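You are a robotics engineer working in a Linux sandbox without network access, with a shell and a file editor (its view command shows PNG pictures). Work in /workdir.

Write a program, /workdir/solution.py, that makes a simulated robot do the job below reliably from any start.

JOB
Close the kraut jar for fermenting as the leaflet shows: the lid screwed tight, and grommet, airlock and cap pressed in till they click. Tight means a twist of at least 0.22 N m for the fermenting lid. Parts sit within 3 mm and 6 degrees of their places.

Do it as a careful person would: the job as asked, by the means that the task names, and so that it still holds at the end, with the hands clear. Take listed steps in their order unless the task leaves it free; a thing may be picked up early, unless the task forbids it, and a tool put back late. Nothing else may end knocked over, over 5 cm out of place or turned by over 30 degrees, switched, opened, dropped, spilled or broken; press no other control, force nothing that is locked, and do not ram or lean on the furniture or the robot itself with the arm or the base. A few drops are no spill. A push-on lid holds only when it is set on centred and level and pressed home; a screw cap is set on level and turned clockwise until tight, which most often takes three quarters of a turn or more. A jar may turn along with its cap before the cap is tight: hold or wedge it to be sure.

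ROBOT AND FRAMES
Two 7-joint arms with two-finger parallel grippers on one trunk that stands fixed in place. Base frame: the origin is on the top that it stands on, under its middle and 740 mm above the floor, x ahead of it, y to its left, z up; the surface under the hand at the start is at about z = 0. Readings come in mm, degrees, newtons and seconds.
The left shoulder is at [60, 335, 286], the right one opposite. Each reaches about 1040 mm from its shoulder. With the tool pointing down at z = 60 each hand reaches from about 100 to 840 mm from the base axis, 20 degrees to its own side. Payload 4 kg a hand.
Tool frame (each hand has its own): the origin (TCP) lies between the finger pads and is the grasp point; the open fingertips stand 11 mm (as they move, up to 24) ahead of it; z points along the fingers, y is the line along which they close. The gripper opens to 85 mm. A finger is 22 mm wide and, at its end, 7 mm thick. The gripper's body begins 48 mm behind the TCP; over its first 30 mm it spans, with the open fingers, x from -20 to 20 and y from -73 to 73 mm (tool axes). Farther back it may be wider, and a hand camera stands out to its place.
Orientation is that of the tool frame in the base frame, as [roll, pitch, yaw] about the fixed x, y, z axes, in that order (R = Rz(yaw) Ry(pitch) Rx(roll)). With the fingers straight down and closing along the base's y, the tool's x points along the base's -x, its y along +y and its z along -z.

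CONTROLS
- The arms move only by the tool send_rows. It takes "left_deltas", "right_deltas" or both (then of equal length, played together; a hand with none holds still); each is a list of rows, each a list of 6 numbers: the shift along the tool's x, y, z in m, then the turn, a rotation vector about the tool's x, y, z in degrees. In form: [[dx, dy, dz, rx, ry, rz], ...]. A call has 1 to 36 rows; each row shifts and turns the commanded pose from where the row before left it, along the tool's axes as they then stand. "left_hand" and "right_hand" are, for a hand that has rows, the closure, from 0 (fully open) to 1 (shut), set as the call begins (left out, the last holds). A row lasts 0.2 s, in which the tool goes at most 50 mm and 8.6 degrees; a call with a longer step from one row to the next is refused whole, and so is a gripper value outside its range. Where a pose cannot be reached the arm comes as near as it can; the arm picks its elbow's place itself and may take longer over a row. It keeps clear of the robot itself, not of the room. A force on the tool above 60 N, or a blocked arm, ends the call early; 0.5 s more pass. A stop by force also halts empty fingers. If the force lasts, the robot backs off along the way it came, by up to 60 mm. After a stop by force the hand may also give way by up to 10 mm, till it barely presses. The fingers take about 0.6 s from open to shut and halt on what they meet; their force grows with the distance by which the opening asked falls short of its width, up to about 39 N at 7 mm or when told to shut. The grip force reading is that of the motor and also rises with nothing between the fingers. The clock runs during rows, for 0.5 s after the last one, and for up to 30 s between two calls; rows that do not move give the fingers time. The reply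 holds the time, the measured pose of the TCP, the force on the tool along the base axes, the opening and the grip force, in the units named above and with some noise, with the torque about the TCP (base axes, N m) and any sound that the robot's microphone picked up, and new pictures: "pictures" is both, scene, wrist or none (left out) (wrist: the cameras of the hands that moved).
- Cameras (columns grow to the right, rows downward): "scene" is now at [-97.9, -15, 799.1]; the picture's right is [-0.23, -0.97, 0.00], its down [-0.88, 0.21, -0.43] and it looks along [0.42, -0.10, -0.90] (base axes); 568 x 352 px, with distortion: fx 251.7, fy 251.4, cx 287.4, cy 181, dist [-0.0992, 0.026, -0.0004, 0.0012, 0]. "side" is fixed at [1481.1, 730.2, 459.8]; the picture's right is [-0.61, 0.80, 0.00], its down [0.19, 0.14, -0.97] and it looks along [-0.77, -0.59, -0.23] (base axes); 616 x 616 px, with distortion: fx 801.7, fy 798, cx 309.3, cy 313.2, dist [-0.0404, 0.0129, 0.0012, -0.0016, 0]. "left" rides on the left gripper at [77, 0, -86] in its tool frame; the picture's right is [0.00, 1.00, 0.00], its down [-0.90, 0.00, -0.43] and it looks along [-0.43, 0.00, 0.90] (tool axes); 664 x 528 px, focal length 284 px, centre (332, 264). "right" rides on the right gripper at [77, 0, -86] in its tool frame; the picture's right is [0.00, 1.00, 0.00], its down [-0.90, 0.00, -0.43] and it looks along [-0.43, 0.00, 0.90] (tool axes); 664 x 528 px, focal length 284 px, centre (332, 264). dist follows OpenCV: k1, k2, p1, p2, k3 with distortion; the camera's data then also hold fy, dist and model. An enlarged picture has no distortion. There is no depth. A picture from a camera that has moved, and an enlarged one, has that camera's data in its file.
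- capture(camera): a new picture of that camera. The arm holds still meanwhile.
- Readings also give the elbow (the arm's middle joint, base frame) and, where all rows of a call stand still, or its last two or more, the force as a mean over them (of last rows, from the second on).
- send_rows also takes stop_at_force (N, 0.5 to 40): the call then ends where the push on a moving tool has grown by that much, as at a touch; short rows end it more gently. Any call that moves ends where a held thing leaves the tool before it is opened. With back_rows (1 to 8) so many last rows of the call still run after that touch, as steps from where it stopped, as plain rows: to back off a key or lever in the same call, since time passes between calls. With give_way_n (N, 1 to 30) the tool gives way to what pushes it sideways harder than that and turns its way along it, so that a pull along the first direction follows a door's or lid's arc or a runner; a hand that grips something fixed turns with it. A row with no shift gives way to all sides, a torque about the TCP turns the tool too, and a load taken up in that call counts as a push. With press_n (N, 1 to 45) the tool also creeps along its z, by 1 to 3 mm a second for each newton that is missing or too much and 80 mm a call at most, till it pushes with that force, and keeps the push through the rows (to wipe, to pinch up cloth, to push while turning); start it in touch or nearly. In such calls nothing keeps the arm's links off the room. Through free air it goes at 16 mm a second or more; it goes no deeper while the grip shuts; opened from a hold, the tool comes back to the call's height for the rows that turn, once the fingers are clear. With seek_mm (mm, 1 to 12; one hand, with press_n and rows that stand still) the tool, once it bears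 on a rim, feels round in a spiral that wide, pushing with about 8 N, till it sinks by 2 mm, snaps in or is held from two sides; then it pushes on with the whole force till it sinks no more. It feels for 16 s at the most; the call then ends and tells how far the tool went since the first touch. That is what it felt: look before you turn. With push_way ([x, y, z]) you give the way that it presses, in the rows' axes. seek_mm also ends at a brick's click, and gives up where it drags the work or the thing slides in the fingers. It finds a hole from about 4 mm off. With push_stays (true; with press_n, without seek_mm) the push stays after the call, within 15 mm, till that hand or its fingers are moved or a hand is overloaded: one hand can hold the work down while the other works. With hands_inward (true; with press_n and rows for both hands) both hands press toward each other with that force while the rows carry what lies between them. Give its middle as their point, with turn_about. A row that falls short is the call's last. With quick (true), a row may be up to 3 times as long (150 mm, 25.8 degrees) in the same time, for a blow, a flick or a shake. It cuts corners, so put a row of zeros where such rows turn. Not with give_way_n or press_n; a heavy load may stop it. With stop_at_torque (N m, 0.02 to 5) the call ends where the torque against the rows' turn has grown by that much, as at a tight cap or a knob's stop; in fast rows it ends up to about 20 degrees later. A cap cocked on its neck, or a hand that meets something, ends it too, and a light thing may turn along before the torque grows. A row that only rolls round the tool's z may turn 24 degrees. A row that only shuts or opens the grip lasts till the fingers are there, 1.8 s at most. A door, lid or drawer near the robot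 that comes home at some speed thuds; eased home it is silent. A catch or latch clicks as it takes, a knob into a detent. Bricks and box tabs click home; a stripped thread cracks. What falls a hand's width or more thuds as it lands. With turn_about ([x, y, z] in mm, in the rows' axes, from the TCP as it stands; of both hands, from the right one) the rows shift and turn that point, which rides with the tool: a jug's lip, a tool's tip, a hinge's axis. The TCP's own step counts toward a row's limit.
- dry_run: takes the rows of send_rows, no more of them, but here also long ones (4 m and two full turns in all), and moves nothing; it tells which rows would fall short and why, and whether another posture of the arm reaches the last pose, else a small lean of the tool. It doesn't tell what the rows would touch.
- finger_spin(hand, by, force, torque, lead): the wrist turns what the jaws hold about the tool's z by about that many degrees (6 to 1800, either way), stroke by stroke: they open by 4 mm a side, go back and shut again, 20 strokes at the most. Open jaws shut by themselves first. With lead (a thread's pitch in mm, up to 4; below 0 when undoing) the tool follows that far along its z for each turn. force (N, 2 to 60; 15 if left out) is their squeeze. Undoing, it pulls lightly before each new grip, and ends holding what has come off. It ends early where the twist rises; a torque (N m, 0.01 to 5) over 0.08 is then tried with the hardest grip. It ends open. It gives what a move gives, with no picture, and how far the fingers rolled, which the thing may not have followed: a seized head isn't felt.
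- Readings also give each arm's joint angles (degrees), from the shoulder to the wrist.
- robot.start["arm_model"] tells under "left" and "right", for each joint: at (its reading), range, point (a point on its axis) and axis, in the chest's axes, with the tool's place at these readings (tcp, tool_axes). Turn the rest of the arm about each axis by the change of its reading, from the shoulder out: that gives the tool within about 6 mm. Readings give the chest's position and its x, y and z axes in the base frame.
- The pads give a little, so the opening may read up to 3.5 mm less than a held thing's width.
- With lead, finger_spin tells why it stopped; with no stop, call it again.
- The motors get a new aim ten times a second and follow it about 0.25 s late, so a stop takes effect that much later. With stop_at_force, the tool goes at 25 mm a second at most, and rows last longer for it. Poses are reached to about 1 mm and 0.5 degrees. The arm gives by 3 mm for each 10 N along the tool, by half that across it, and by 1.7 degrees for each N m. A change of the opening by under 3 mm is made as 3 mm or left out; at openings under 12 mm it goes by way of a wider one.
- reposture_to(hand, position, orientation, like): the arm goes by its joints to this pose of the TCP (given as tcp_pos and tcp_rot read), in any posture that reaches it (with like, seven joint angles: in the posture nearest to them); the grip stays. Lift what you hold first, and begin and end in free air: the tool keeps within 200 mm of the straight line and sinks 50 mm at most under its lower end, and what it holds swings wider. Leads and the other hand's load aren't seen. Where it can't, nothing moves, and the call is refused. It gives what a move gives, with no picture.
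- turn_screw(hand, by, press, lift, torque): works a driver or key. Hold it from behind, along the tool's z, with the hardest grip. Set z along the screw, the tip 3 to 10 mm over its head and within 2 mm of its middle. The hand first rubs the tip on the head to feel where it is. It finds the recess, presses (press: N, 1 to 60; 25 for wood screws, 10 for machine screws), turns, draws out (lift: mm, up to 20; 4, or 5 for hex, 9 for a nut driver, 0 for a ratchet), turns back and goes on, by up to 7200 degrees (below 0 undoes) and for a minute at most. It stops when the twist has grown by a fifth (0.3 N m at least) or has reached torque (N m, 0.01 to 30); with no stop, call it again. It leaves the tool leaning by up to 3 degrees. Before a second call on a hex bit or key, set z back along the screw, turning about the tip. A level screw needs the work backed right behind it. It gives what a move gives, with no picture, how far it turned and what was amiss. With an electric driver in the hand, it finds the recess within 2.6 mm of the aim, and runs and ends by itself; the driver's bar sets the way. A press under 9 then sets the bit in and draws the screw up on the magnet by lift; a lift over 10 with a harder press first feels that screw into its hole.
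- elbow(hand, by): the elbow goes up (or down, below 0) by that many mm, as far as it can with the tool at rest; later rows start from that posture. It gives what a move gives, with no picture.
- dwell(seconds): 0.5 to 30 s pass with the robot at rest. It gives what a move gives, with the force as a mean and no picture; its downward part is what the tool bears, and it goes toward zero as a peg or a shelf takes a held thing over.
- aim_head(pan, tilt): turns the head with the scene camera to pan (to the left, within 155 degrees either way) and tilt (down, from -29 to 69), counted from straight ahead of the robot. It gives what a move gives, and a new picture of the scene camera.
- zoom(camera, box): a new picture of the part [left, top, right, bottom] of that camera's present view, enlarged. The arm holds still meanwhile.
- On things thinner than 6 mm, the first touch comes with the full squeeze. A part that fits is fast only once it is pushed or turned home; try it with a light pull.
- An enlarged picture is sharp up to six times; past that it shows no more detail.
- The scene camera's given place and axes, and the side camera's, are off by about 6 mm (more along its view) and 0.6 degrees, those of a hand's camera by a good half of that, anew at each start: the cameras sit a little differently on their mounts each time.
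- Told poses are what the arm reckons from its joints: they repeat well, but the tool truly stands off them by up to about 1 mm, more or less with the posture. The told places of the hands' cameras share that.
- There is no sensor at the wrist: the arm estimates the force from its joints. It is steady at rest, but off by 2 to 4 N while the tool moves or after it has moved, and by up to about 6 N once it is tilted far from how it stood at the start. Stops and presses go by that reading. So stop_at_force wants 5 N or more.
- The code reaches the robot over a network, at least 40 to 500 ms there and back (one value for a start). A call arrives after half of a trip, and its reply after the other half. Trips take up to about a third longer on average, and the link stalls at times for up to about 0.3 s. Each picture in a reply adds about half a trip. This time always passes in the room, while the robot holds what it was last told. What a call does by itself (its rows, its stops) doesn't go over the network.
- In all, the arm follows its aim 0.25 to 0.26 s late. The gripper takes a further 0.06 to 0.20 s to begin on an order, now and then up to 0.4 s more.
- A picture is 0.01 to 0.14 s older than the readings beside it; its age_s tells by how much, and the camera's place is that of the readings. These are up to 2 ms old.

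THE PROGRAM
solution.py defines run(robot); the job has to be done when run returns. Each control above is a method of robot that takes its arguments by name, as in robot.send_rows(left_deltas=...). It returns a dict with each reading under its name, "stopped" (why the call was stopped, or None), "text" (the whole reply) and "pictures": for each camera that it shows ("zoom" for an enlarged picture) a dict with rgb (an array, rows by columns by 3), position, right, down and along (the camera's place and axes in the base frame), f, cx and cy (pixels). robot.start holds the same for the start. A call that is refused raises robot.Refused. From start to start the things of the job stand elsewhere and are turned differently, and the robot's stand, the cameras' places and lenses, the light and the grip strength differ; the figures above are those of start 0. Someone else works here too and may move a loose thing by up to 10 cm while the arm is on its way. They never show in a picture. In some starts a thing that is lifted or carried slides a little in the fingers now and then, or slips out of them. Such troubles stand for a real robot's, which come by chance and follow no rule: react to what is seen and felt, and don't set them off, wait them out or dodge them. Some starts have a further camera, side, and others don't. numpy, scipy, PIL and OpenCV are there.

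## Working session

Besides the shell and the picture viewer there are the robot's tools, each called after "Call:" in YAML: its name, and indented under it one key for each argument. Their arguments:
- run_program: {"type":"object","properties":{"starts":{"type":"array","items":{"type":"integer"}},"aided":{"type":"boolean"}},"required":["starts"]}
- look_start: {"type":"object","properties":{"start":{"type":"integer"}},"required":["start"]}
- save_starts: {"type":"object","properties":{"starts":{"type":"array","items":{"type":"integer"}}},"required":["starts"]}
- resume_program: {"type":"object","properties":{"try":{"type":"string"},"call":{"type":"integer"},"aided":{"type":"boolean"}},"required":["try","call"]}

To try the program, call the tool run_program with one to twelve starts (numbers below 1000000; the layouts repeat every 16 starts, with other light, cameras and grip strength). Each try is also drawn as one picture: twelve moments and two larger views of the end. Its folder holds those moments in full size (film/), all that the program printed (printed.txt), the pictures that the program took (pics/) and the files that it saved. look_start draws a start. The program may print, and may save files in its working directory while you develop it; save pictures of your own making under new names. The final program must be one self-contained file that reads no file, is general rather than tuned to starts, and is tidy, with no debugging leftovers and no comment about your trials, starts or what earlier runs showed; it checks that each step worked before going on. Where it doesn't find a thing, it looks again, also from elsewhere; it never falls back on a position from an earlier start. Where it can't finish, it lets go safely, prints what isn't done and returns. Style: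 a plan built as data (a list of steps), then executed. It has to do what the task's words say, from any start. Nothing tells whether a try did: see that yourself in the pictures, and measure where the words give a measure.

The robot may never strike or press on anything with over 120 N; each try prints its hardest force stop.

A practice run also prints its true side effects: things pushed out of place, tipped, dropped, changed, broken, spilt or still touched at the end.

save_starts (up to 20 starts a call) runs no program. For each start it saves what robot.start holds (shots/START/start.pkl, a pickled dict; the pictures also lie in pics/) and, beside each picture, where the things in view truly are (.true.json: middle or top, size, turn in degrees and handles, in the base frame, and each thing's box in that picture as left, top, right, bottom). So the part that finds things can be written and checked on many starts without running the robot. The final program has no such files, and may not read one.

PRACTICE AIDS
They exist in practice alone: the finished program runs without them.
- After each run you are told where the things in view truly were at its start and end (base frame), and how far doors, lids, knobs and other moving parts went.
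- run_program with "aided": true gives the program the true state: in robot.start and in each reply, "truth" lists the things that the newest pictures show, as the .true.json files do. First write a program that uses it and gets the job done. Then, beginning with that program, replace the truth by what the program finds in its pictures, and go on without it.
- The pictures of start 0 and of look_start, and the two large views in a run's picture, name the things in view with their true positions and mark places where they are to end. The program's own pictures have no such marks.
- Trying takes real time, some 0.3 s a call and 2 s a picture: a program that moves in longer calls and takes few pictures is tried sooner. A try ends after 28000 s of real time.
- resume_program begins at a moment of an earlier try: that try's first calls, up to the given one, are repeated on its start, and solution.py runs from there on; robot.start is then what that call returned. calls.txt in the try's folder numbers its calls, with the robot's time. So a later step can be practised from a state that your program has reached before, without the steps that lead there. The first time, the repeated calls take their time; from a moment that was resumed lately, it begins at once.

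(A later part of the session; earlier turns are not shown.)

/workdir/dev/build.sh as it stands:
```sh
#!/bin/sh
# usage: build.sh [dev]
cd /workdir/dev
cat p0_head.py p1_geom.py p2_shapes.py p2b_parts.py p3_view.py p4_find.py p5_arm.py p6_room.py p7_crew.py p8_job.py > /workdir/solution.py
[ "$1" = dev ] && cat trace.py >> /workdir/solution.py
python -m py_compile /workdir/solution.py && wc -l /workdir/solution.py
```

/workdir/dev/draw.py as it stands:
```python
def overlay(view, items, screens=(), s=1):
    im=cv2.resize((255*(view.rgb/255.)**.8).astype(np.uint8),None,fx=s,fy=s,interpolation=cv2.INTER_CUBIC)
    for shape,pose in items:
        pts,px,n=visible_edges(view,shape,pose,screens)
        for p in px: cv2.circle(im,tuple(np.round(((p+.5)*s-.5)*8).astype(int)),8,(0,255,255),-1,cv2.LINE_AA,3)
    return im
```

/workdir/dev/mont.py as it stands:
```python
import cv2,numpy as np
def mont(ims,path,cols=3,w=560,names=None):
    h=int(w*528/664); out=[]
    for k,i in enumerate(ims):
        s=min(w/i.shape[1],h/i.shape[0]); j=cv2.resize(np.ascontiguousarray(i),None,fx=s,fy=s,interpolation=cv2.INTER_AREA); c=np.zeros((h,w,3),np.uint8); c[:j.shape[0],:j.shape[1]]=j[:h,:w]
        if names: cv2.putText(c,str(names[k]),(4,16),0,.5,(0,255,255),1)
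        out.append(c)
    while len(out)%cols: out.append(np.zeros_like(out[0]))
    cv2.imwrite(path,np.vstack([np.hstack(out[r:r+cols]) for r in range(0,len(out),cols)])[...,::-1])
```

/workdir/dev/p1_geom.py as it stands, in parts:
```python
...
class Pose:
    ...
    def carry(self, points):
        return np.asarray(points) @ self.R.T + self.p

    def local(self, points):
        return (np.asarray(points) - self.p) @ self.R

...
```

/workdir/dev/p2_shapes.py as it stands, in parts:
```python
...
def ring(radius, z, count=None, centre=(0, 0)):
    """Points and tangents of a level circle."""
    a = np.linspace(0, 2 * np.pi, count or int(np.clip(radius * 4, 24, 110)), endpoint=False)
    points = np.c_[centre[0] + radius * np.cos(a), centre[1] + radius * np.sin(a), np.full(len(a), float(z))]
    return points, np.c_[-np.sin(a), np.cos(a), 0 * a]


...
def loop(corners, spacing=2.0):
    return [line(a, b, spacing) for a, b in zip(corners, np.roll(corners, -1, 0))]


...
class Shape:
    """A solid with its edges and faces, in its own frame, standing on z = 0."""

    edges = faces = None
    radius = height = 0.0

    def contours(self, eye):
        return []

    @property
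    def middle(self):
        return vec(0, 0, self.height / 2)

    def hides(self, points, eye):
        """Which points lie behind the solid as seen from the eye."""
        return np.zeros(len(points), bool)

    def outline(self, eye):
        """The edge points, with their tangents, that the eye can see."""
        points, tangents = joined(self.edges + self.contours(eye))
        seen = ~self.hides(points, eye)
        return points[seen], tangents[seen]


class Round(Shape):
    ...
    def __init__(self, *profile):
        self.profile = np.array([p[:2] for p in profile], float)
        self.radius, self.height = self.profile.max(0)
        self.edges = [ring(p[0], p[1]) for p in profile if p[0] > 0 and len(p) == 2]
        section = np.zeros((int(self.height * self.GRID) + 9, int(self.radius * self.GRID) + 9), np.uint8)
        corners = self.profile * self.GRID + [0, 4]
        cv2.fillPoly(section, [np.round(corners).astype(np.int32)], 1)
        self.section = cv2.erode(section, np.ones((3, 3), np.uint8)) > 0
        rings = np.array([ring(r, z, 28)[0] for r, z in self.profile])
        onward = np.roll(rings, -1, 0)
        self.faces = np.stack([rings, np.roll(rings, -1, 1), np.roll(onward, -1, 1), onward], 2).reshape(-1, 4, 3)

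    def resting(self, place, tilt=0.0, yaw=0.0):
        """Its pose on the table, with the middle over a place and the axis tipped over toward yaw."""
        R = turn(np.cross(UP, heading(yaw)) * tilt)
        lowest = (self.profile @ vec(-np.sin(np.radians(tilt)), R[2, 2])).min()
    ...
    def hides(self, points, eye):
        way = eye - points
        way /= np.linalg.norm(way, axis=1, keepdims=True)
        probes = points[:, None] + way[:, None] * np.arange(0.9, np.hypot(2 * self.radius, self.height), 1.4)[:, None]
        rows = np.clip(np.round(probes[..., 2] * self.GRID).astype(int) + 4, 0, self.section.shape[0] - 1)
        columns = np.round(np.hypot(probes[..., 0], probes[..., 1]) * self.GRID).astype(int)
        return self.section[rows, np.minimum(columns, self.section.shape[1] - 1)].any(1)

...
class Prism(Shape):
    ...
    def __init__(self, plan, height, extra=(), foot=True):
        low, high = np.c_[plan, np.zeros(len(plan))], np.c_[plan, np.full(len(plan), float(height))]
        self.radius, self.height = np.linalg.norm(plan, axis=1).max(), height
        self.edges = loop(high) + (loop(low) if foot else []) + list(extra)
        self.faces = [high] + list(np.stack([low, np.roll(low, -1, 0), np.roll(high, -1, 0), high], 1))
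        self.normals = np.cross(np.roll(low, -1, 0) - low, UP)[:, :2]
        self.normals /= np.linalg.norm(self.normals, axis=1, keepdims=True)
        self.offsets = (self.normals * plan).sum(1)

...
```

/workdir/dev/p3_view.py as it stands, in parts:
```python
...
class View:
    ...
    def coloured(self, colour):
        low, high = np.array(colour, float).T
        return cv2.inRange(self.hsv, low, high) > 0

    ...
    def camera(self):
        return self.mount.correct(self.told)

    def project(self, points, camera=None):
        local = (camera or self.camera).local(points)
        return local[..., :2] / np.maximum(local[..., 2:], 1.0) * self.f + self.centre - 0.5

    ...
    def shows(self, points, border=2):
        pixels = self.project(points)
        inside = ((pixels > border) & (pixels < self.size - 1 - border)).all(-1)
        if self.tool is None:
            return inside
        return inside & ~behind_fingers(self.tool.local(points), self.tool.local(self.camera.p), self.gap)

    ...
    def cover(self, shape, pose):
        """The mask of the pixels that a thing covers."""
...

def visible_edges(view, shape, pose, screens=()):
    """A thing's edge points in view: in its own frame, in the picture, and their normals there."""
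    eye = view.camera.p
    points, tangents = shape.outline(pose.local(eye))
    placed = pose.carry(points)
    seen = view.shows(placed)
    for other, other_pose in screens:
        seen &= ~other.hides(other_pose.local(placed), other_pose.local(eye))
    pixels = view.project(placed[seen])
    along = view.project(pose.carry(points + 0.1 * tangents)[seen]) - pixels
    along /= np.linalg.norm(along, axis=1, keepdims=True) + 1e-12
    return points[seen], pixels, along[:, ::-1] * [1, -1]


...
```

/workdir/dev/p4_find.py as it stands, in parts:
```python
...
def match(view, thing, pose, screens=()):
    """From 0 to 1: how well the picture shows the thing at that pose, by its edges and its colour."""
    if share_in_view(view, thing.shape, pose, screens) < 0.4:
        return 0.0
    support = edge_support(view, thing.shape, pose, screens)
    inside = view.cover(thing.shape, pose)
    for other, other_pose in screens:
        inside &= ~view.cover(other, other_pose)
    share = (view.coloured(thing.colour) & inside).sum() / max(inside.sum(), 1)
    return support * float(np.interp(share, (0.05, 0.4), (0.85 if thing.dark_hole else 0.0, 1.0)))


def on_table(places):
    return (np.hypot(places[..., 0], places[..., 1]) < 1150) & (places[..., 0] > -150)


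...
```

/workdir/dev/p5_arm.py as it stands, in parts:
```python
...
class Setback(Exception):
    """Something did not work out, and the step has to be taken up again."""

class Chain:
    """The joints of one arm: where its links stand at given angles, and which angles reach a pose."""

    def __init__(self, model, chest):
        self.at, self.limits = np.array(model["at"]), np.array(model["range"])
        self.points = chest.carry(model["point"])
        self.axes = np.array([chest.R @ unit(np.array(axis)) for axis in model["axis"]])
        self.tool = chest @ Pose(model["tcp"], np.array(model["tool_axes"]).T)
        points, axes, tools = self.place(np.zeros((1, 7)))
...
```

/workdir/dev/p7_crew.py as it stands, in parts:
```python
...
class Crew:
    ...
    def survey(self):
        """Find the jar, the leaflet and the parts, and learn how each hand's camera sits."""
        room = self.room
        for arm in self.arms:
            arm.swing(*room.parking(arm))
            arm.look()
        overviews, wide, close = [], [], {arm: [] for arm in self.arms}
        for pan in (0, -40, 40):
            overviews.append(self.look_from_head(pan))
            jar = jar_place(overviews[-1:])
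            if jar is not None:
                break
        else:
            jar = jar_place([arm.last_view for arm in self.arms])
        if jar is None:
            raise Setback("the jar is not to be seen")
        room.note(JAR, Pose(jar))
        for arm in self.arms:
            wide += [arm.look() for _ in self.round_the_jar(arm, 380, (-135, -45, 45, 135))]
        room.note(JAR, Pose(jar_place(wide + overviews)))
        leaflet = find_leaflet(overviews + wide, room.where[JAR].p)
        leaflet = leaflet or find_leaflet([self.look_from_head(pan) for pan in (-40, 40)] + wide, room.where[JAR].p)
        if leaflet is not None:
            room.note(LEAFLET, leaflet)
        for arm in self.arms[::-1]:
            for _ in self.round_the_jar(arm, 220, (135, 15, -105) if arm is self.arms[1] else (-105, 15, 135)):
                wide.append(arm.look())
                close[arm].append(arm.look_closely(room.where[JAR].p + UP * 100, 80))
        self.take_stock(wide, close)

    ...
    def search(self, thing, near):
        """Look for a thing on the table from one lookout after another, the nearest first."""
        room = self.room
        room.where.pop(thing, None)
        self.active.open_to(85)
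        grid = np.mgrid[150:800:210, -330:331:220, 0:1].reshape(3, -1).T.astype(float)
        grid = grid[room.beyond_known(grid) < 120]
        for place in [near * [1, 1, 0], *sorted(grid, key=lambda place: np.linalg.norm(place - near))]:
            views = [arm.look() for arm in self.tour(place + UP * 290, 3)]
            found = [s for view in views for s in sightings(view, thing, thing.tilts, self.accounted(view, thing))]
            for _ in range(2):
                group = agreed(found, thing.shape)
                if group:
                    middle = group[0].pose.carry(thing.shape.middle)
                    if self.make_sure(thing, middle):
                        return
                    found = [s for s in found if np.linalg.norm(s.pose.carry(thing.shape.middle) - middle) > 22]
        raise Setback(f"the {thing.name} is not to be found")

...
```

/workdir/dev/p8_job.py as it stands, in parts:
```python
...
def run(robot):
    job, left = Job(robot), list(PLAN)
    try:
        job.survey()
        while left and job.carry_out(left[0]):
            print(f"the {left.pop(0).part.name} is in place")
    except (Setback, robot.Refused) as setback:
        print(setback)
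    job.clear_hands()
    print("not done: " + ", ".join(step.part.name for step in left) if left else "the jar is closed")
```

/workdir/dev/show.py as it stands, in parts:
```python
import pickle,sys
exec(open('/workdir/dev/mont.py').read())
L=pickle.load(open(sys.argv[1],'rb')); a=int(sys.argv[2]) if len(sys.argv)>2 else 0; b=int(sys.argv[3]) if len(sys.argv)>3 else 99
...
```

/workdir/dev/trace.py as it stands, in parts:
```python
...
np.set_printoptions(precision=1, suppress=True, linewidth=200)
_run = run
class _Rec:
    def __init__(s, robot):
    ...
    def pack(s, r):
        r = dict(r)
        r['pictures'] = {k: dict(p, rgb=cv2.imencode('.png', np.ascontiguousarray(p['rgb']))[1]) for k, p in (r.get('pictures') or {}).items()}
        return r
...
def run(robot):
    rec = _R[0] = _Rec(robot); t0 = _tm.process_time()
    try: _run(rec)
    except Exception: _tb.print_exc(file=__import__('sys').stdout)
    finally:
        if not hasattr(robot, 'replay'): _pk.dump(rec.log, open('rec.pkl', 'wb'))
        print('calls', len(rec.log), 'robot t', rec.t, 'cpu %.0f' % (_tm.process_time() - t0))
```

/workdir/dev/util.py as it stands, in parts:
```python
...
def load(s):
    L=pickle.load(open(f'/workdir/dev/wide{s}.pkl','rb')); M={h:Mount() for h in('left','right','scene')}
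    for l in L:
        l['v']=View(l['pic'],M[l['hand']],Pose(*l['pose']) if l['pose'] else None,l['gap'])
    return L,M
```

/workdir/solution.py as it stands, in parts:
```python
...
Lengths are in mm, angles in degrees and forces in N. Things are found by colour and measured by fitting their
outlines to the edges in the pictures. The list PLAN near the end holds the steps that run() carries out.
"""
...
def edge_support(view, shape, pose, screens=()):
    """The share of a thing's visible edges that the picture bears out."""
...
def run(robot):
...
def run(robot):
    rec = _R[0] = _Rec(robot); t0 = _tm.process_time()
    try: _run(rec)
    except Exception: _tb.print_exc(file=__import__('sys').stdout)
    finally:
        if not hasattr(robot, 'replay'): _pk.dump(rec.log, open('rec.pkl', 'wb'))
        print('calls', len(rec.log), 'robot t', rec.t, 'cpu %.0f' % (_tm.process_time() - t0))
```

```bash
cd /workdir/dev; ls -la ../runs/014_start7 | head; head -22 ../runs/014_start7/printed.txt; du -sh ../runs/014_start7
cat > replay.py <<'EOF'
"""replay.py RUN [last_call] : rerun the run's own solution.py on its recorded replies; saves measurement records to /tmp/meas_RUN.pkl-like overlays"""
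import sys,pickle,glob,cv2,numpy as np
run_dir=glob.glob('/workdir/runs/%s*'%sys.argv[1])[0]
src=open(run_dir+'/solution.py').read()
exec(src); exec(open('/workdir/dev/draw.py').read()); exec(open('/workdir/dev/mont.py').read())
LOG=pickle.load(open(run_dir+'/rec.pkl','rb')); LAST=int(sys.argv[2]) if len(sys.argv)>2 else len(LOG); FIRST=int(sys.argv[3]) if len(sys.argv)>3 else 0
def unpack(r): return dict(r,pictures={k:dict(p,rgb=cv2.imdecode(p['rgb'],-1)) for k,p in r['pictures'].items()})
class End(BaseException): pass
class Fake:
    replay=True
    class Refused(Exception): pass
    def __init__(s): s.start=unpack(LOG[0][2]); s.i=0
    def __getattr__(s,name):
        def f(**k):
            s.i+=1
            if s.i>=min(LAST+1,len(LOG)): raise End
            n,_,r=LOG[s.i]
            if n!=name: print('DIVERGED',s.i,n,name); raise End
            if isinstance(r,str): raise s.Refused(r)
            return unpack(r)
        return f
F=Fake(); SHOTS={}; _match=match
def match(view,thing,pose,screens=()):
    r=_match(view,thing,pose,screens)
    if view.f>400 and F.i>=FIRST: SHOTS[id(view)]=(F.i,view,thing,pose,screens,r)
    return r
try: run(F)
except End: pass
S=list(SHOTS.values())
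for k in range(0,len(S),12):
    mont([overlay(v,[(t.shape,p)],sc) for i,v,t,p,sc,r in S[k:k+12]],'/tmp/r%d.png'%(k//12),4,480,['#%d %s %.2f sup %.2f'%(i,t.name,r,edge_support(v,t.shape,p,sc)) for i,v,t,p,sc,r in S[k:k+12]])
print(len(S),'overlays')
EOF
python replay.py 014 64 | tail -3
```

```text
total 1616
drwxr-xr-x  4 agent agent    4096 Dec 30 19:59 .
drwxr-xr-x 20 agent agent    4096 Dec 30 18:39 ..
-rw-r--r--  1 agent agent   59553 Jan  1  1970 calls.txt
drwxr-xr-x  2 agent agent    4096 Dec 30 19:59 film
-rw-r--r--  1 agent agent 1409624 Jan  1  1970 film.png
drwxr-xr-x  2 agent agent   69632 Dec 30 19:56 pics
-rw-r--r--  1 agent agent    3217 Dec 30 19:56 printed.txt
-rw-r--r--  1 agent agent   87211 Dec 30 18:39 solution.py
  #41 t118 stock jar [438.9 -10.   42.5] -1
  #41 t118 stock leaflet [ 623.6 -244.6  132.5] -179
  #41 t118 stock lid [698.9 -15.7  19. ] 0
  #41 t118 stock seal [ 554.8 -166.3    5.8] 0
  #41 t118 stock cap [355.8 132.8   6.5] 0
  #41 t118 stock bell [ 411.5 -116.    16. ] 0
  #41 t118 stock plate [481.5 187.   20. ] 0
  #41 t118 stock cup [164.2 -12.6  19. ] 175
  #41 t118 stock grommet [ 358.2 -211.9   10. ] 0
  #41 t118 stock block [278.6 -59.7  12. ] 0
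  #41 t118 stock weight [450.3 100.2  13. ] 0
  #41 t118 offsets [('right', array([-0.3,  0.7,  0. ]), array([ 0.6, -0.6,  0.9, -0.5, -0. ,  0.7])), ('left', array([ 0.3, -0.7,  0. ]), array([ 0.8,  0.4, -1.4, -0.1, -0.2, -0.3]))]
  #41 t118 plan plate left cost 3 lean 0 open 30 [ 19.  30.   0. 102.   0.  48.  -4.]
  #45 t161 measure left plate 0.86 [479.5 187.    0. ] tilt 0.0 change [-2.3  0.7  0. ]
  #48 t167 grip plate 12.1 43.6 [479.6 187.   42.6] [-0.3 -0.  42.6]
  #52 t172 in hand plate 0.88 slid [ 0.  -0.6  0. ] tipped [-0.1  0.1  0. ] gap 12.1
  #55 t174 in hand plate 0.87 slid [ 0.   0.3 -0.4] tipped [0.1 0.1 0.1] gap 12.1
     #57 send_rows [439.4, -11.4, 127.6] F [-0.9, 0.7, 2.8] gap 12.1   stopped in row 31 (left hand): the force on the tool changed by as much as was asked; the 
  #64 t193 inspect plate 0.00 [439.5 -11.2  84.8] tilt 0.2 from jar [ 0.3 -0.5]
plate: it is not on the jar
  #84 t250 make sure plate [20.9 15.4 20. ] False
plate: the plate is not to be found
365M	../runs/014_start7Traceback (most recent call last):
  File "/workdir/dev/replay.py", line 6, in <module>
    LOG=pickle.load(open(run_dir+'/rec.pkl','rb')); LAST=int(sys.argv[2]) if len(sys.argv)>2 else len(LOG); FIRST=int(sys.argv[3]) if len(sys.argv)>3 else 0
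                    ~~~~^^^^^^^^^^^^^^^^^^^^^^^^^
FileNotFoundError: [Errno 2] No such file or directory: '/workdir/runs/014_start7/rec.pkl'
```

View /tmp/r0.png

```text
The path /tmp/r0.png does not exist. Please provide a valid path.
```

```bash
cd /workdir/runs/014_start7; ls pics | grep png | sort -n | head -32 | tr '\n' ' '; sed -n 40,66p calls.txt | tr '\n' ';'; cat pics/$(ls pics | grep zoom.json | sort -n | head -1); python -c "
exec(open('/workdir/dev/mont.py').read())
import glob
f=sorted(glob.glob('pics/*zoom.png'),key=lambda s:int(s[5:].split('_')[0]))[3:11]
mont([cv2.imread(x)[...,::-1] for x in f],'/tmp/m.png',4,480,f)"
```

```text
000_left.png 000_right.png 000_scene.png 000_side.png 003_right.png 006_left.png 007_scene.png 010_right.png 013_right.png 016_right.png 019_right.png 024_left.png 027_left.png 030_left.png 033_left.png 035_left.png 036_zoom.png 039_left.png 040_zoom.png 043_left.png 044_zoom.png 049_right.png 050_zoom.png 053_right.png 054_zoom.png 057_right.png 058_zoom.png 063_zoom.png 071_zoom.png 074_zoom.png 083_zoom.png 085_zoom.png 40 118.5 s capture;41 118.7 s zoom;42 156.7 s reposture_to;43 159.7 s reposture_to;44 161.0 s send_rows;45 161.1 s zoom;46 162.0 s send_rows;47 165.9 s send_rows;48 167.1 s send_rows;49 168.4 s send_rows;50 169.7 s reposture_to;51 171.5 s reposture_to;52 171.6 s zoom;53 172.8 s send_rows;54 174.0 s send_rows;55 174.1 s zoom;56 175.3 s send_rows;57 182.3 s send_rows;58 183.2 s send_rows;59 184.6 s send_rows;60 185.9 s send_rows;61 187.5 s reposture_to;62 187.5 s zoom;63 192.9 s reposture_to;64 193.0 s zoom;65 193.9 s send_rows;66 195.5 s reposture_to;{"position": [435.1, 62.5, 306.0], "right": [0.9991, 0.0428, -0.0007], "down": [0.0389, -0.9021, 0.4298], "along": [0.0177, -0.4295, -0.9029], "f": 719.6, "cx":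 337.1, "cy": 330.0, "age_s": 0.036}
```

View /tmp/m.png

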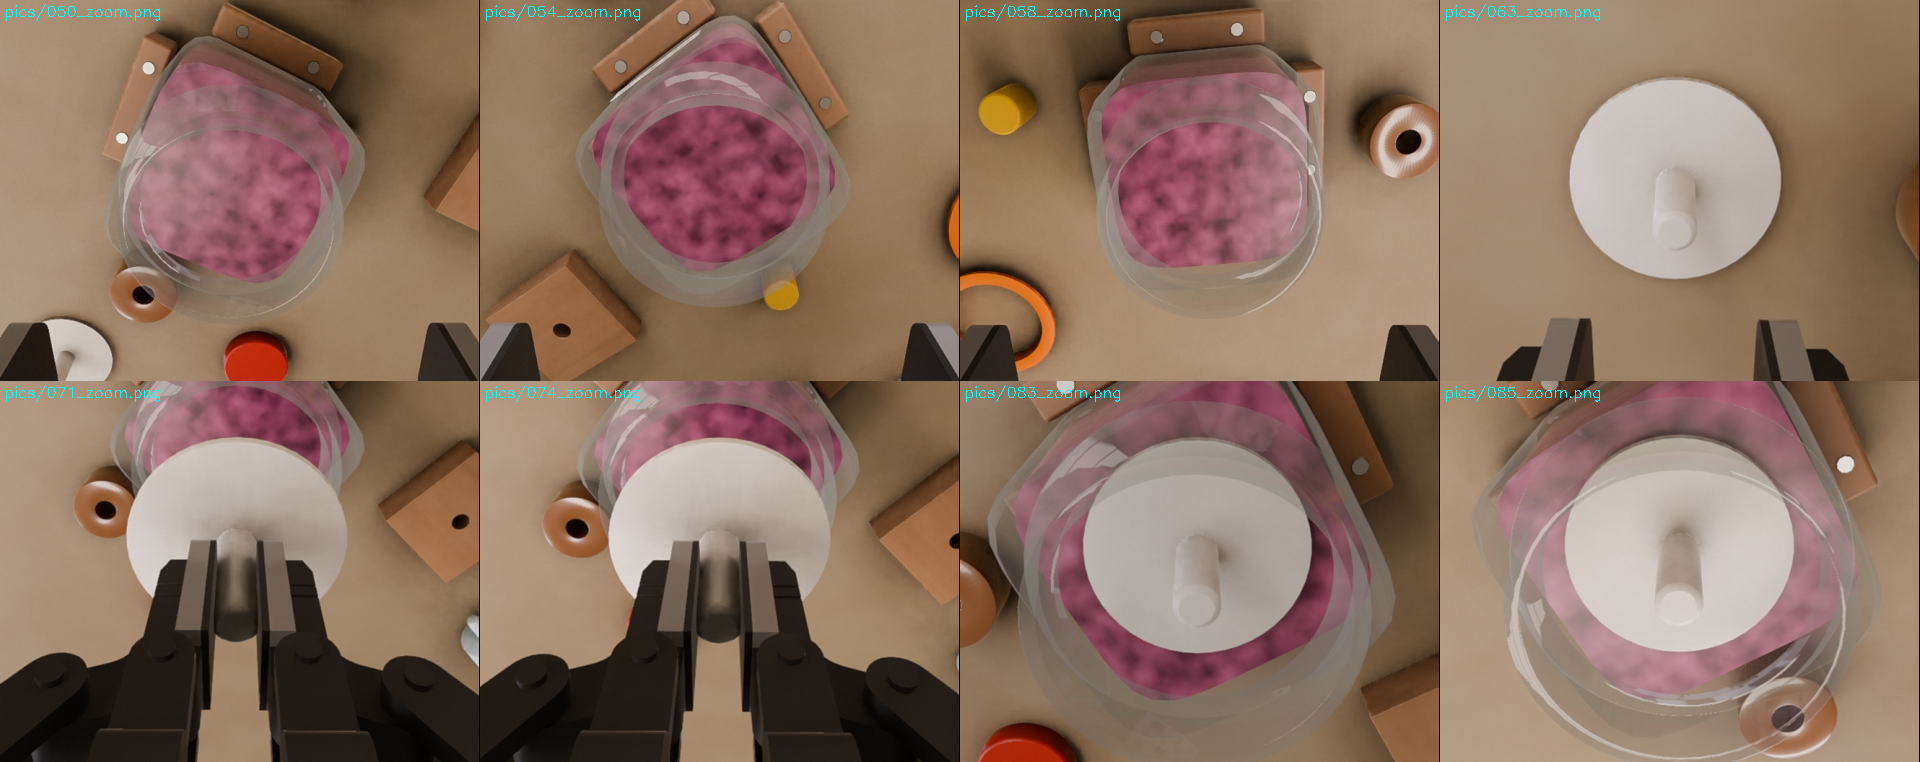

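```bash
cd /workdir/dev; rm -rf ../runs/014_start7/pics; python - <<'EOF'
s=open('p2_shapes.py').read()
s=s.replace('''    """A solid with its edges and faces, in its own frame, standing on z = 0."""

    edges = faces = None''','''    """A solid with its edges, faces and points spread over its skin, in its own frame, standing on z = 0."""

    edges = faces = skin = None''')
s=s.replace('''np.roll(onward, -1, 1), onward], 2).reshape(-1, 4, 3)
''','''np.roll(onward, -1, 1), onward], 2).reshape(-1, 4, 3)
        spacing = 1.5 + self.radius / 8
        along = np.vstack([side[0] for side in loop(np.c_[self.profile, 0 * self.profile[:, 0]], spacing)])
        self.skin = np.vstack([ring(r, z, 1 + int(5 * r / spacing))[0] for r, z, _ in along if r > 0])
''')
s=s.replace('''        self.normals = np.cross(np.roll(low''','''        self.skin = np.vstack([np.vstack([side[0] for side in loop(high * [k, k, 1], 8.0)]) for k in (0.3, 0.6, 0.9)])
        self.normals = np.cross(np.roll(low''')
open('p2_shapes.py','w').write(s)

s=open('p3_view.py').read()
old=s[s.index("def visible_edges"):s.index("    pixels = view.project(placed[seen])")]
s=s.replace(old,'''def in_sight(view, points, screens):
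    """Which points are in the picture and not behind the fingers or one of the screens: (shape, pose) pairs."""
    seen = view.shows(points)
    for shape, pose in screens:
        seen &= ~shape.hides(pose.local(points), pose.local(view.camera.p))
    return seen


def visible_edges(view, shape, pose, screens=()):
    """A thing's edge points in view: in its own frame, in the picture, and their normals there."""
    points, tangents = shape.outline(pose.local(view.camera.p))
    placed = pose.carry(points)
    seen = in_sight(view, placed, screens)
''')
open('p3_view.py','w').write(s)

s=open('p4_find.py').read()
old=s[s.index("    inside = view.cover(thing.shape, pose)"):s.index("    return support * float")]
s=s.replace(old,'''    skin = pose.carry(thing.shape.skin)
    pixels = view.project(skin[in_sight(view, skin, [(thing.shape, pose), *screens])]).round().astype(int)
    share = view.coloured(thing.colour)[pixels[:, 1], pixels[:, 0]].sum() / max(len(pixels), 1)
''')
s=s.replace("    return (np.hypot(places[..., 0], places[..., 1]) < 1150) & (places[..., 0] > -150)","    distances = np.hypot(places[..., 0], places[..., 1])\n    return (distances > 62) & (distances < 1150) & (places[..., 0] > -150)")
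open('p4_find.py','w').write(s)

s=open('p5_arm.py').read()
s=s.replace('''class Chain:''','''class Stuck(Exception):
    """The job cannot be finished."""


class Chain:''')
open('p5_arm.py','w').write(s)
s=open('p7_crew.py').read()
s=s.replace('raise Setback(f"the {thing.name} is not to be found")','raise Stuck(f"the {thing.name} is not to be found")').replace('raise Setback("the jar is not to be seen")','raise Stuck("the jar is not to be seen")')
open('p7_crew.py','w').write(s)
s=open('p8_job.py').read()
s=s.replace("    except (Setback, robot.Refused) as setback:\n        print(setback)\n    job.clear","    except (Setback, Stuck, robot.Refused) as trouble:\n        print(trouble)\n    job.clear")
open('p8_job.py','w').write(s)

s=open('trace.py').read()
s=s.replace("dict(p, rgb=cv2.imencode('.png', np.ascontiguousarray(p['rgb']))[1])","dict(p, rgb=None)")
s=s.replace("        def f(**k):\n","        def f(**k):\n            if len(s.log) > _CAP or (name == 'capture' and sum(l[0] == 'capture' for l in s.log) > _PICS): raise RuntimeError('dev cap')\n")
s=s.replace("_run = run\n","_run = run; _CAP = 420; _PICS = 32\n")
open('trace.py','w').write(s)

s=open('replay.py').read()
s=s.replace("def unpack(r): return dict(r,pictures={k:dict(p,rgb=cv2.imdecode(p['rgb'],-1)) for k,p in r['pictures'].items()})","""FILES=[f for f in sorted(glob.glob(run_dir+'/pics/*.png'),key=lambda f:int(f.split('/')[-1].split('_')[0])) if '/000_' not in f]
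def unpack(r,first=False):
    return dict(r,pictures={k:dict(p,rgb=cv2.imread(run_dir+'/pics/000_%s.png'%k if first else FILES.pop(0))[...,::-1].copy()) for k,p in r['pictures'].items()})""").replace("unpack(LOG[0][2])","unpack(LOG[0][2],True)")
open('replay.py','w').write(s)
EOF
python t6.py 9 2>&1 | cut -c1-170; ./build.sh dev
```

```text
9 jar [ -0.95  10.42 -68.  ] [ -0.57  -2.69 -68.  ]
  leaflet (array([  2.02, -94.97,   0.  ]), 0.7153222812680724) 0.8s
  lid      n  6 of  6 err [-1.23 -2.84  0.  ] scores [0.76 0.83 0.88] false [] 0.3s 
  seal     n 13 of 13 err [-0.8  -0.46 -0.25] scores [0.85 0.93 0.96] false [] 0.5s 
  cap      n  5 of  5 err [ 3.33  3.26 -0.5 ] scores [0.65 0.71 0.82] false [] 0.2s 
  bell     n 11 of 11 err [2.01 1.39 0.  ] scores [0.59 0.73 0.85] false [] 0.2s 
  plate    n 13 of 13 err [-0.28  0.14  0.  ] scores [0.69 0.8  0.88] false [] 1.4s 
  cup      n 13 of 24 err [2.23 1.88 0.  ] scores [0.73 0.89 0.92] false [0.62] 5.6s [-6, -6, -6, -6, -6, -7, -6, -6, -6, -7, -7, -7, -6]
  grommet  n 14 of 21 err [-0.6   0.53  0.  ] scores [0.59 0.82 0.85] false [0.66 0.61 0.6  0.59] 1.2s 
  block    n 14 of 28 err [0.38 1.48 0.  ] scores [0.83 0.94 0.98] false [] 8.5s 
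  weight   n 10 of 26 err [-1.63 -0.24  0.  ] scores [0.63 0.76 0.98] false [0.67 0.59 0.54 0.53] 3.4s 
   left 35 [ 1.   -0.35  0.98 -0.25  0.24  0.09] jar [ 1.01 -0.5 ] -0.2 [0.78, 0.58, 0.73] 1.4s
   right 39 [-4.49  2.92 -0.78  0.01  0.27  0.28] jar [0.53 0.47] -0.6 [0.63, 0.76, 0.62] 1.4s
1813 /workdir/solution.py
```

Call:
run_program:
  starts: [7]

```text
start 7: the program ran to its end; ended at 637 s after 399 calls; force stops 0; side effects: kraut grommet is still touched; picture: runs/015_start7/film.png
truly, at the start (base frame, mm): stemmed press plate middle [478.0, 188.0, 20.0], turned 165.0 degrees; stoneware weight middle [448.0, 100.0, 13.0], turned 160.0 degrees; lip seal middle [556.0, -165.0, 6.0], turned -84.0 degrees; airlock bell middle [412.0, -116.0, 16.0], turned -3.0 degrees; fermenting lid middle [698.0, -13.0, 19.0], turned 40.0 degrees; rubber grommet middle [360.0, -213.0, 10.0], turned 0.0 degrees; airlock cup middle [163.0, -17.0, 19.0], turned -70.0 degrees; airlock cap middle [353.0, 133.0, 7.0], turned -91.0 degrees; fermenting jar leaflet middle [627.0, -342.0, 133.0], turned -180.0 degrees; square kraut jar middle [438.0, -10.0, 68.0], turned 180.0 degrees; airlock block middle [278.0, -60.0, 12.0], turned 180.0 degrees
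truly, at the end (base frame, mm): stemmed press plate middle [439.0, -10.0, 105.0], turned 136.0 degrees; stoneware weight middle [439.0, -10.0, 102.0], turned 134.0 degrees; lip seal middle [439.0, -9.0, 132.0], turned -53.0 degrees; airlock bell middle [412.0, -116.0, 16.0], turned -3.0 degrees; fermenting lid middle [438.0, -10.0, 141.0], turned -131.0 degrees; rubber grommet middle [299.0, -291.0, 391.0], turned -105.0 degrees; airlock cup middle [163.0, -17.0, 19.0], turned -70.0 degrees; airlock cap middle [353.0, 133.0, 7.0], turned -91.0 degrees
ght hand): the force on the tool changed by as much as was asked; the 
     #356 send_rows press 12 [438.7, -9.3, 183.4] F [-4.6, -1.9, 12.3] gap 27.2   
grommet: it stands on a rim
  #359 t598 in hand grommet 0.87 slid [ 0.2 -0.4 -0. ] tipped [0.  0.  0.1] gap 27.2
  #361 t600 measure right lid 0.95 [438.4  -9.2 121.2] tilt 0.2 change [-0.   0.  -0.1]
  #363 t601 in hand grommet 0.87 slid [-0.1  0.2 -0.1] tipped [ 0.1  0.  -0.1] gap 27.2
     #365 send_rows [438.8, -9.4, 183.7] F [-0.4, 0.2, -2.9] gap 27.2   stopped in row 6 (right hand): the force on the tool changed by as much as was asked; the 
     #366 send_rows press 12 [438.7, -9.3, 183.6] F [-4.5, -3.2, 12.4] gap 27.2   
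grommet: it stands on a rim
  #369 t607 in hand grommet 0.89 slid [0.2 0.  0.2] tipped [-0.1  0.  -0. ] gap 27.2
  #371 t609 measure right lid 0.95 [438.6  -9.1 121.3] tilt 0.2 change [0.2 0.1 0.1]
  #373 t610 in hand grommet 0.86 slid [-0.1 -0.4 -0.2] tipped [ 0.  -0.   0.3] gap 27.2
     #375 send_rows [439.3, -9.4, 183.5] F [-0.9, 0.1, 1.2] gap 27.2   stopped in row 6 (right hand): the force on the tool changed by as much as was asked; the 
     #376 send_rows press 12 [439.3, -9.4, 183.3] F [-3.9, -2.5, 12.9] gap 27.2   
grommet: it stands on a rim
  #379 t616 in hand grommet 0.87 slid [0.2 0.4 0.1] tipped [-0.1 -0.  -0.1] gap 27.2
  #381 t618 measure right lid 0.95 [438.8  -9.1 121.4] tilt 0.2 change [0.2 0.  0.1]
  #383 t619 in hand grommet 0.87 slid [-0.3 -0.  -0.2] tipped [ 0.1 -0.   0. ] gap 27.2
     #385 send_rows [440.0, -9.1, 183.4] F [-1.4, -1.1, 0.2] gap 27.2   stopped in row 6 (right hand): the force on the tool changed by as much as was asked; the 
     #386 send_rows press 12 [439.9, -9.0, 183.2] F [-4.4, -3.5, 11.8] gap 27.2   
grommet: it stands on a rim
  #389 t626 in hand grommet 0.88 slid [0.4 0.1 0.1] tipped [-0.  0.  0.] gap 27.2
  #391 t627 measure right lid 0.95 [438.7  -8.9 121.3] tilt 0.2 change [-0.1  0.2 -0.2]
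  #393 t628 in hand grommet 0.88 slid [ 0.2 -0.1  0.2] tipped [-0.1  0.1  0. ] gap 27.2
     #395 send_rows [439.1, -8.7, 183.5] F [-1.1, -0.3, -0.8] gap 27.2   stopped in row 6 (right hand): the force on the tool changed by as much as was asked; the 
     #396 send_rows press 12 [439.1, -8.7, 183.4] F [-4.4, -3.2, 11.7] gap 27.2   
grommet: it stands on a rim
  #398 t634 in hand grommet 0.88 slid [-0.1 -0.  -0.4] tipped [ 0.1 -0.  -0. ] gap 27.2
there is no place for the grommet
not done: grommet, cup, bell, cap
calls 400 robot t 636.7 cpu 44
```

```bash
cd /workdir/dev; sed -n 13,75p ../runs/015_start7/printed.txt | cut -c1-150; python replay.py 015 175 | tail -1
```

```text
  #41 t118 plan plate left cost 3 lean 0 open 30 [ 19.  30.   0. 102.   0.  48.  -4.]
  #45 t159 measure left plate 0.87 [479.4 186.8   0. ] tilt 0.0 change [-1.4  0.1  0. ]
  #48 t165 grip plate 12.1 43.7 [479.4 186.6  43.2] [-0.1 -0.  43.2]
  #52 t169 in hand plate 0.87 slid [-0.1 -0.6  0.3] tipped [0.1 0.2 0. ] gap 12.1
  #55 t172 in hand plate 0.85 slid [0.1 0.8 0.1] tipped [-0.1  0.1 -0.1] gap 12.1
     #57 send_rows [440.1, -11.2, 128.4] F [-0.8, -1.0, 1.7] gap 12.1   stopped in row 31 (left hand): the force on the tool changed by as much as was
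  #64 t191 inspect plate 0.87 [440.  -11.1  84.3] tilt 0.1 from jar [ 0.7 -0.2]
the plate is in place
  #64 t191 plan weight left cost 20 lean 15 open 60 [ 18.  29.   0. 110. -23.  39. -90.]
  #68 t203 measure left weight 0.95 [449.2 100.    0. ] tilt 0.0 change [-0.9  0.5  0. ]
  #71 t210 grip weight 41.9 43.7 [449.3 102.2  38.9] [ 8.   0.  38.1]
  #75 t215 in hand weight 0.93 slid [-0.1  1.4  0.4] tipped [-0.6  0.2 -0.7] gap 41.9
  #77 t216 measure left plate 0.88 [440.4 -11.4  85. ] tilt 0.2 change [ 0.3 -0.3  0.8]
  #79 t217 in hand weight 0.97 slid [-0.  -0.2  0.5] tipped [-0.1  0.2  0. ] gap 41.9
  #88 t232 inspect weight 0.90 [439.2 -10.6  88.1] tilt 0.1 from jar [-0.1  0.2]
the weight is in place
  #88 t232 plan seal right cost 2 lean 0 open 29 [ 22.  41.  -0.  84.   0.  55. -22.]
  #92 t240 measure right seal 0.92 [ 555.9 -163.5    0. ] tilt 0.0 change [0.9 1.7 0. ]
  #95 t246 grip seal 10.8 43.9 [ 556.2 -127.4   27.9] [-0.3 35.6 28. ]
  #99 t250 in hand seal 0.88 slid [ 0.6 -0.5  0.2] tipped [-0.3 -0.2 -0.3] gap 10.8
  #102 t253 in hand seal 0.87 slid [-0.4  0.1  0. ] tipped [-0.1 -0.2  0.2] gap 10.8
     #104 send_rows [420.7, 21.3, 160.4] F [-2.1, 1.5, -1.5] gap 10.8   stopped in row 8 (right hand): the force on the tool changed by as much as was
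  #111 t266 inspect seal 0.82 [439.   -9.1 132.7] tilt 0.3 from jar [0.4 0.1]
     #115 send_rows [439.1, -8.8, 161.0] F [-1.6, 2.3, -0.6] gap 67.1   stopped in row 8 (right hand): the force on the tool changed by as much as was
     #116 send_rows press 18 [439.7, -8.4, 154.2] F [-3.4, -0.7, 15.6] gap 68.0   
     #117 send_rows press 32 [440.5, -7.9, 153.8] F [-6.7, -3.7, 32.1] gap 68.8   
     #118 send_rows press 45 [440.7, -7.6, 153.1] F [-6.5, -6.6, 45.5] gap 70.7   
     #119 send_rows press 8 [439.3, -8.8, 155.4] F [-0.3, 0.0, 1.1] gap 65.2   stopped in row 5 (right hand): the held thing left the tool; the comman
  #126 t289 inspect seal 0.75 [438.8  -8.7 126.3] tilt 0.5 from jar [0.2 0.6]
the seal is in place
  #126 t289 plan lid right cost 16 lean 15 open 64 [26. 50. -0. 64. -1. 51.  5.]
  #129 t293 measure right lid 0.92 [698.  -11.5   0. ] tilt 0.0 change [-0.6  1.8  0. ]
  #132 t300 grip lid 45.5 44.0 [697.  -12.5  47.1] [-10.9   0.1  45.8]
  #136 t305 in hand lid 0.86 slid [-2.3  0.   5.8] tipped [ 0.   3.6 -0. ] gap 45.5
  #138 t306 measure right seal 1.00 [439.   -9.1 126.1] tilt 0.4 change [ 0.1 -0.4 -0.3]
  #140 t307 in hand lid 0.87 slid [ 0.  -0.3 -0.3] tipped [-0.1  0.2  0.4] gap 45.5
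     #142 send_rows [440.2, -6.8, 180.8] F [-3.3, 0.7, -1.1] gap 45.5   stopped in row 12 (right hand): the force on the tool changed by as much as wa
  #149 t322 inspect lid 0.73 [438.7  -8.8 128.1] tilt 0.6 from jar [0.  0.4]
     #153 finger_spin [437.5, -8.3, 168.0] F [-1.3, -0.2, -2.3] gap 68.0  532.0 the twist at the wrist rose to the torque asked for
  #160 t390 inspect lid 0.87 [437.8  -9.5 121.5] tilt 0.2 from jar [-0.8 -0.3]
the lid is in place
  #160 t390 plan grommet right cost 10 lean 0 open 46 [ 21.  19.  -0. 125.  -0.  36.  99.]
  #164 t396 measure right grommet 0.91 [ 360.7 -212.9    0. ] tilt 0.0 change [ 1.3 -1.2  0. ]
  #167 t402 grip grommet 24.5 6.8 [ 360.8 -213.3   36. ] [ 0.4  0.  36. ]
  #171 t409 in hand grommet 0.56 slid [-3.9  0.2  5.1] tipped [-0.3 -1.4 -0. ] gap 24.5
  #173 t411 measure right lid 0.96 [438.2  -9.6 121.3] tilt 0.1 change [ 0.4 -0.1 -0.2]
  #175 t412 in hand grommet 0.60 slid [-6.7 -0.1 18.3] tipped [0.1 8.1 0.2] gap 24.5
     #178 send_rows press 22 [447.1, 5.5, 183.6] F [-1.2, 0.4, 0.3] gap 23.9   stopped in row 5 (right hand): the held thing left the tool; the comman
     #179 send_rows press 32 [447.2, 5.6, 183.3] F [-8.4, -6.5, 31.8] gap 24.5   
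     #180 send_rows press 8 [447.3, 5.7, 183.4] F [-2.8, -1.2, 8.1] gap 24.5   
  #187 t433 inspect grommet 0.43 [442.4  -3.8 146.5] tilt 1.8 from jar [3.8 5.4]
grommet: it sits 7.0 mm off the middle, 2 degrees askew and -3.5 mm high
  #187 t433 plan grommet right cost 1 lean 0 open 46 [ 40.  28.  -0.  77.   0.  75. -10.]
  #190 t438 measure right grommet 0.49 [440.1   1.8 146.5] tilt 1.7 change [-2.3  5.6 -0. ]
  #190 t438 plan grommet right cost 0 lean 0 open 46 [ 41.  28.  -0.  76.   0.  75. -11.]
  #193 t440 measure right grommet 0.57 [444.5   2.5 146.6] tilt 1.6 change [4.3 0.8 0. ]
  #196 t446 grip grommet 23.9 6.6 [445.    2.7 183.7] [-0.5 -0.4 37.1]
  #199 t449 in hand grommet 0.84 slid [ -0.2  -0.2 -12.5] tipped [-1.2 -0.2  0.3] gap 27.5
  #201 t450 measure right lid 0.95 [438.4  -9.4 121.3] tilt 0.2 change [0.3 0.2 0. ]
  #203 t451 in hand grommet 0.87 slid [ 0.3  0.2 -0.5] tipped [-0.1  0.1 -0.1] gap 27.5
     #205 send_rows [438.8, -9.3, 183.6] F [-0.9, -1.5, 0.1] gap 27.5   stopped in row 8 (right hand): the force on the tool changed by as much as was
     #206 send_rows press 12 [438.8, -9.3, 183.5] F [-4.0, -4.0, 11.6] gap 27.5   
grommet: it stands on a rimTraceback (most recent call last):
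  File "/workdir/dev/replay.py", line 6, in <module>
    LOG=pickle.load(open(run_dir+'/rec.pkl','rb')); LAST=int(sys.argv[2]) if len(sys.argv)>2 else len(LOG); FIRST=int(sys.argv[3]) if len(sys.argv)>3 else 0
                    ~~~~^^^^^^^^^^^^^^^^^^^^^^^^^
FileNotFoundError: [Errno 2] No such file or directory: '/workdir/runs/015_start7/rec.pkl'
```

```bash
cd /workdir/dev; sed -i "s/if not hasattr(robot, 'replay')/if type(robot).__name__ != 'Fake'/" trace.py; cd ../runs/015_start7; python -c "
exec(open('/workdir/dev/mont.py').read())
import glob
f=sorted(glob.glob('pics/*zoom.png'),key=lambda s:int(s[5:].split('_')[0]))[6:]
f=[f[i] for i in (8,9,13,14,15,20,21,22,23,25,26,31)]
mont([(255*(cv2.imread(x)[...,::-1]/255)**.7).astype(np.uint8) for x in f],'/tmp/m.png',4,480,f)"
```

```text
(no output)
```

View /tmp/m.png

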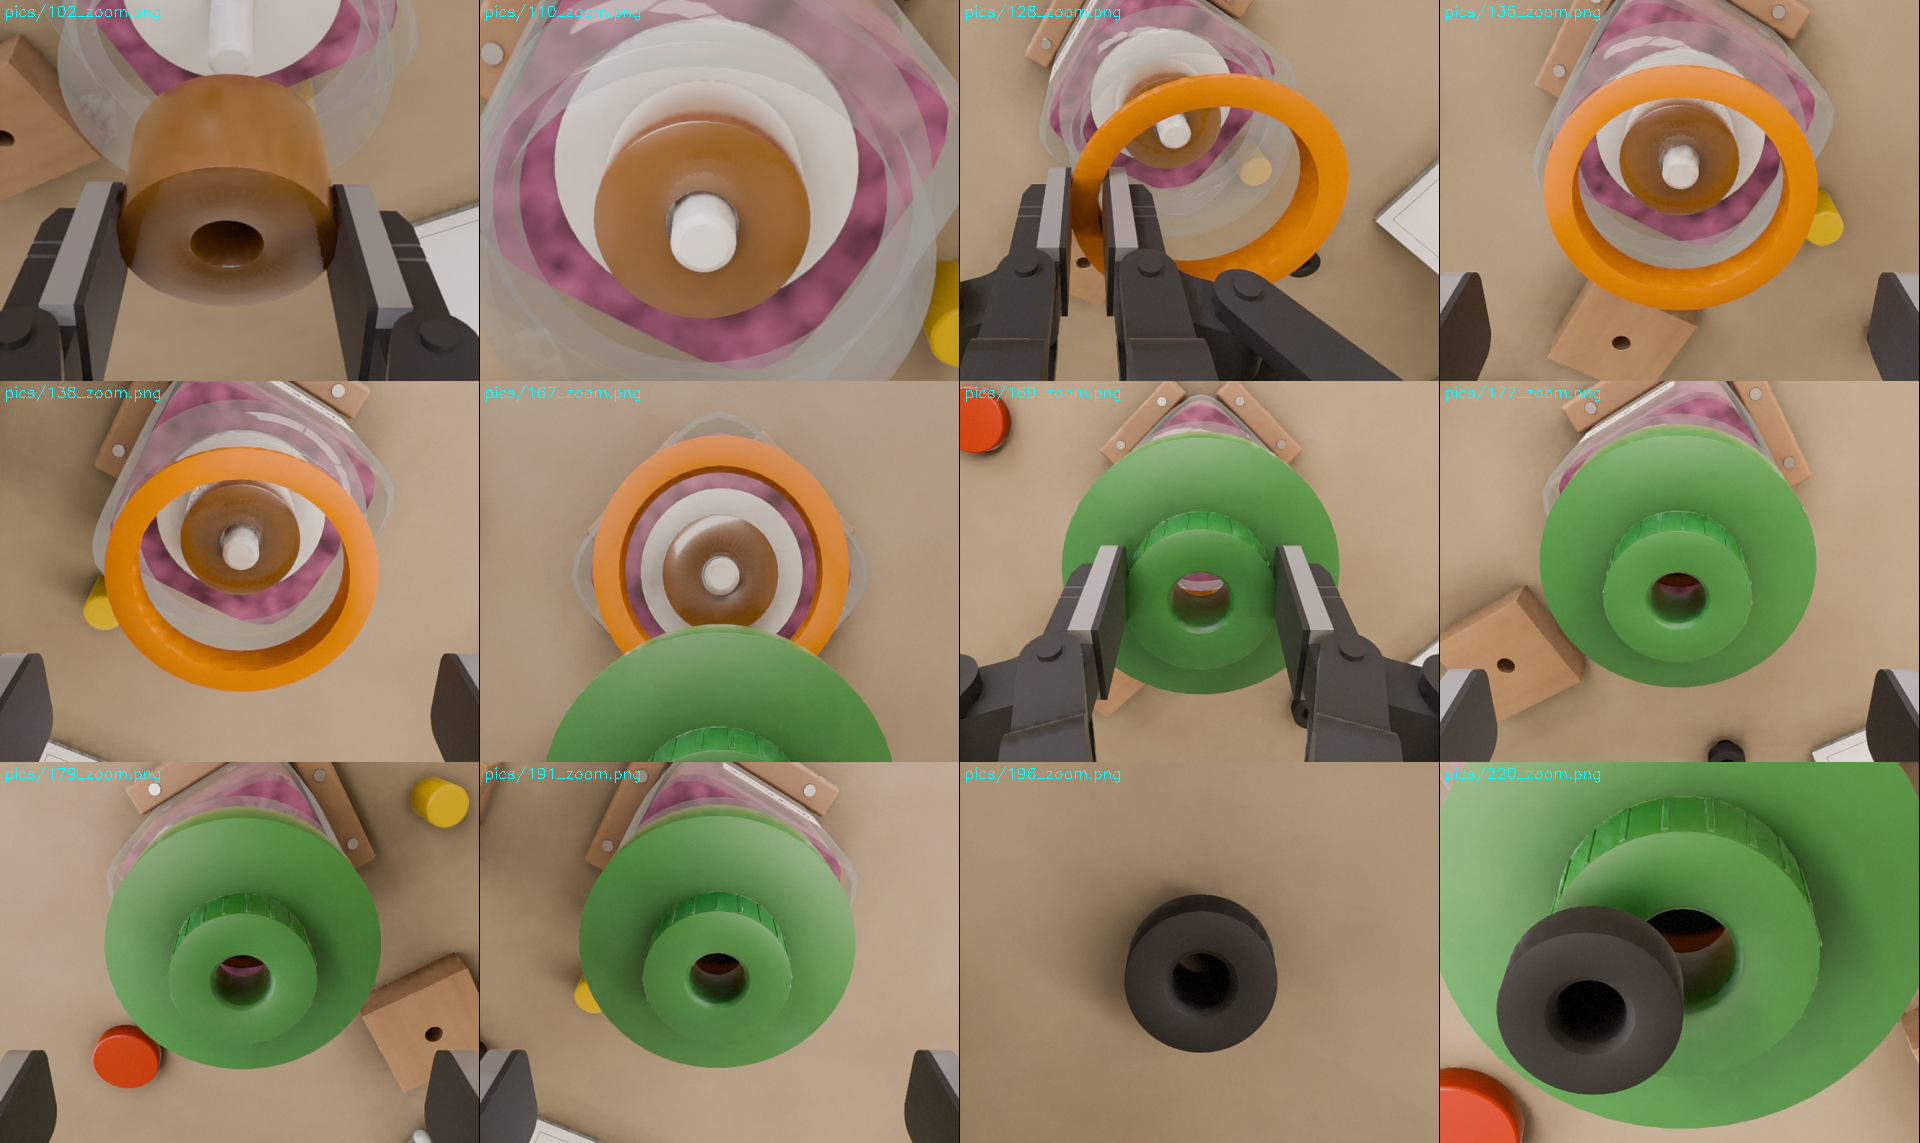

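```bash
cd /workdir/runs/015_start7; python -c "
exec(open('/workdir/dev/mont.py').read())
import glob
f=sorted(glob.glob('pics/*zoom.png'),key=lambda s:int(s[5:].split('_')[0]))[6:]
f=[f[i] for i in (27,28,29,34,36)]+['../011_start7/pics/'+x for x in []]
mont([(255*(cv2.imread(x)[...,::-1]/255)**.6).astype(np.uint8) for x in f],'/tmp/m.png',3,600,f)"
```

```text
(no output)
```

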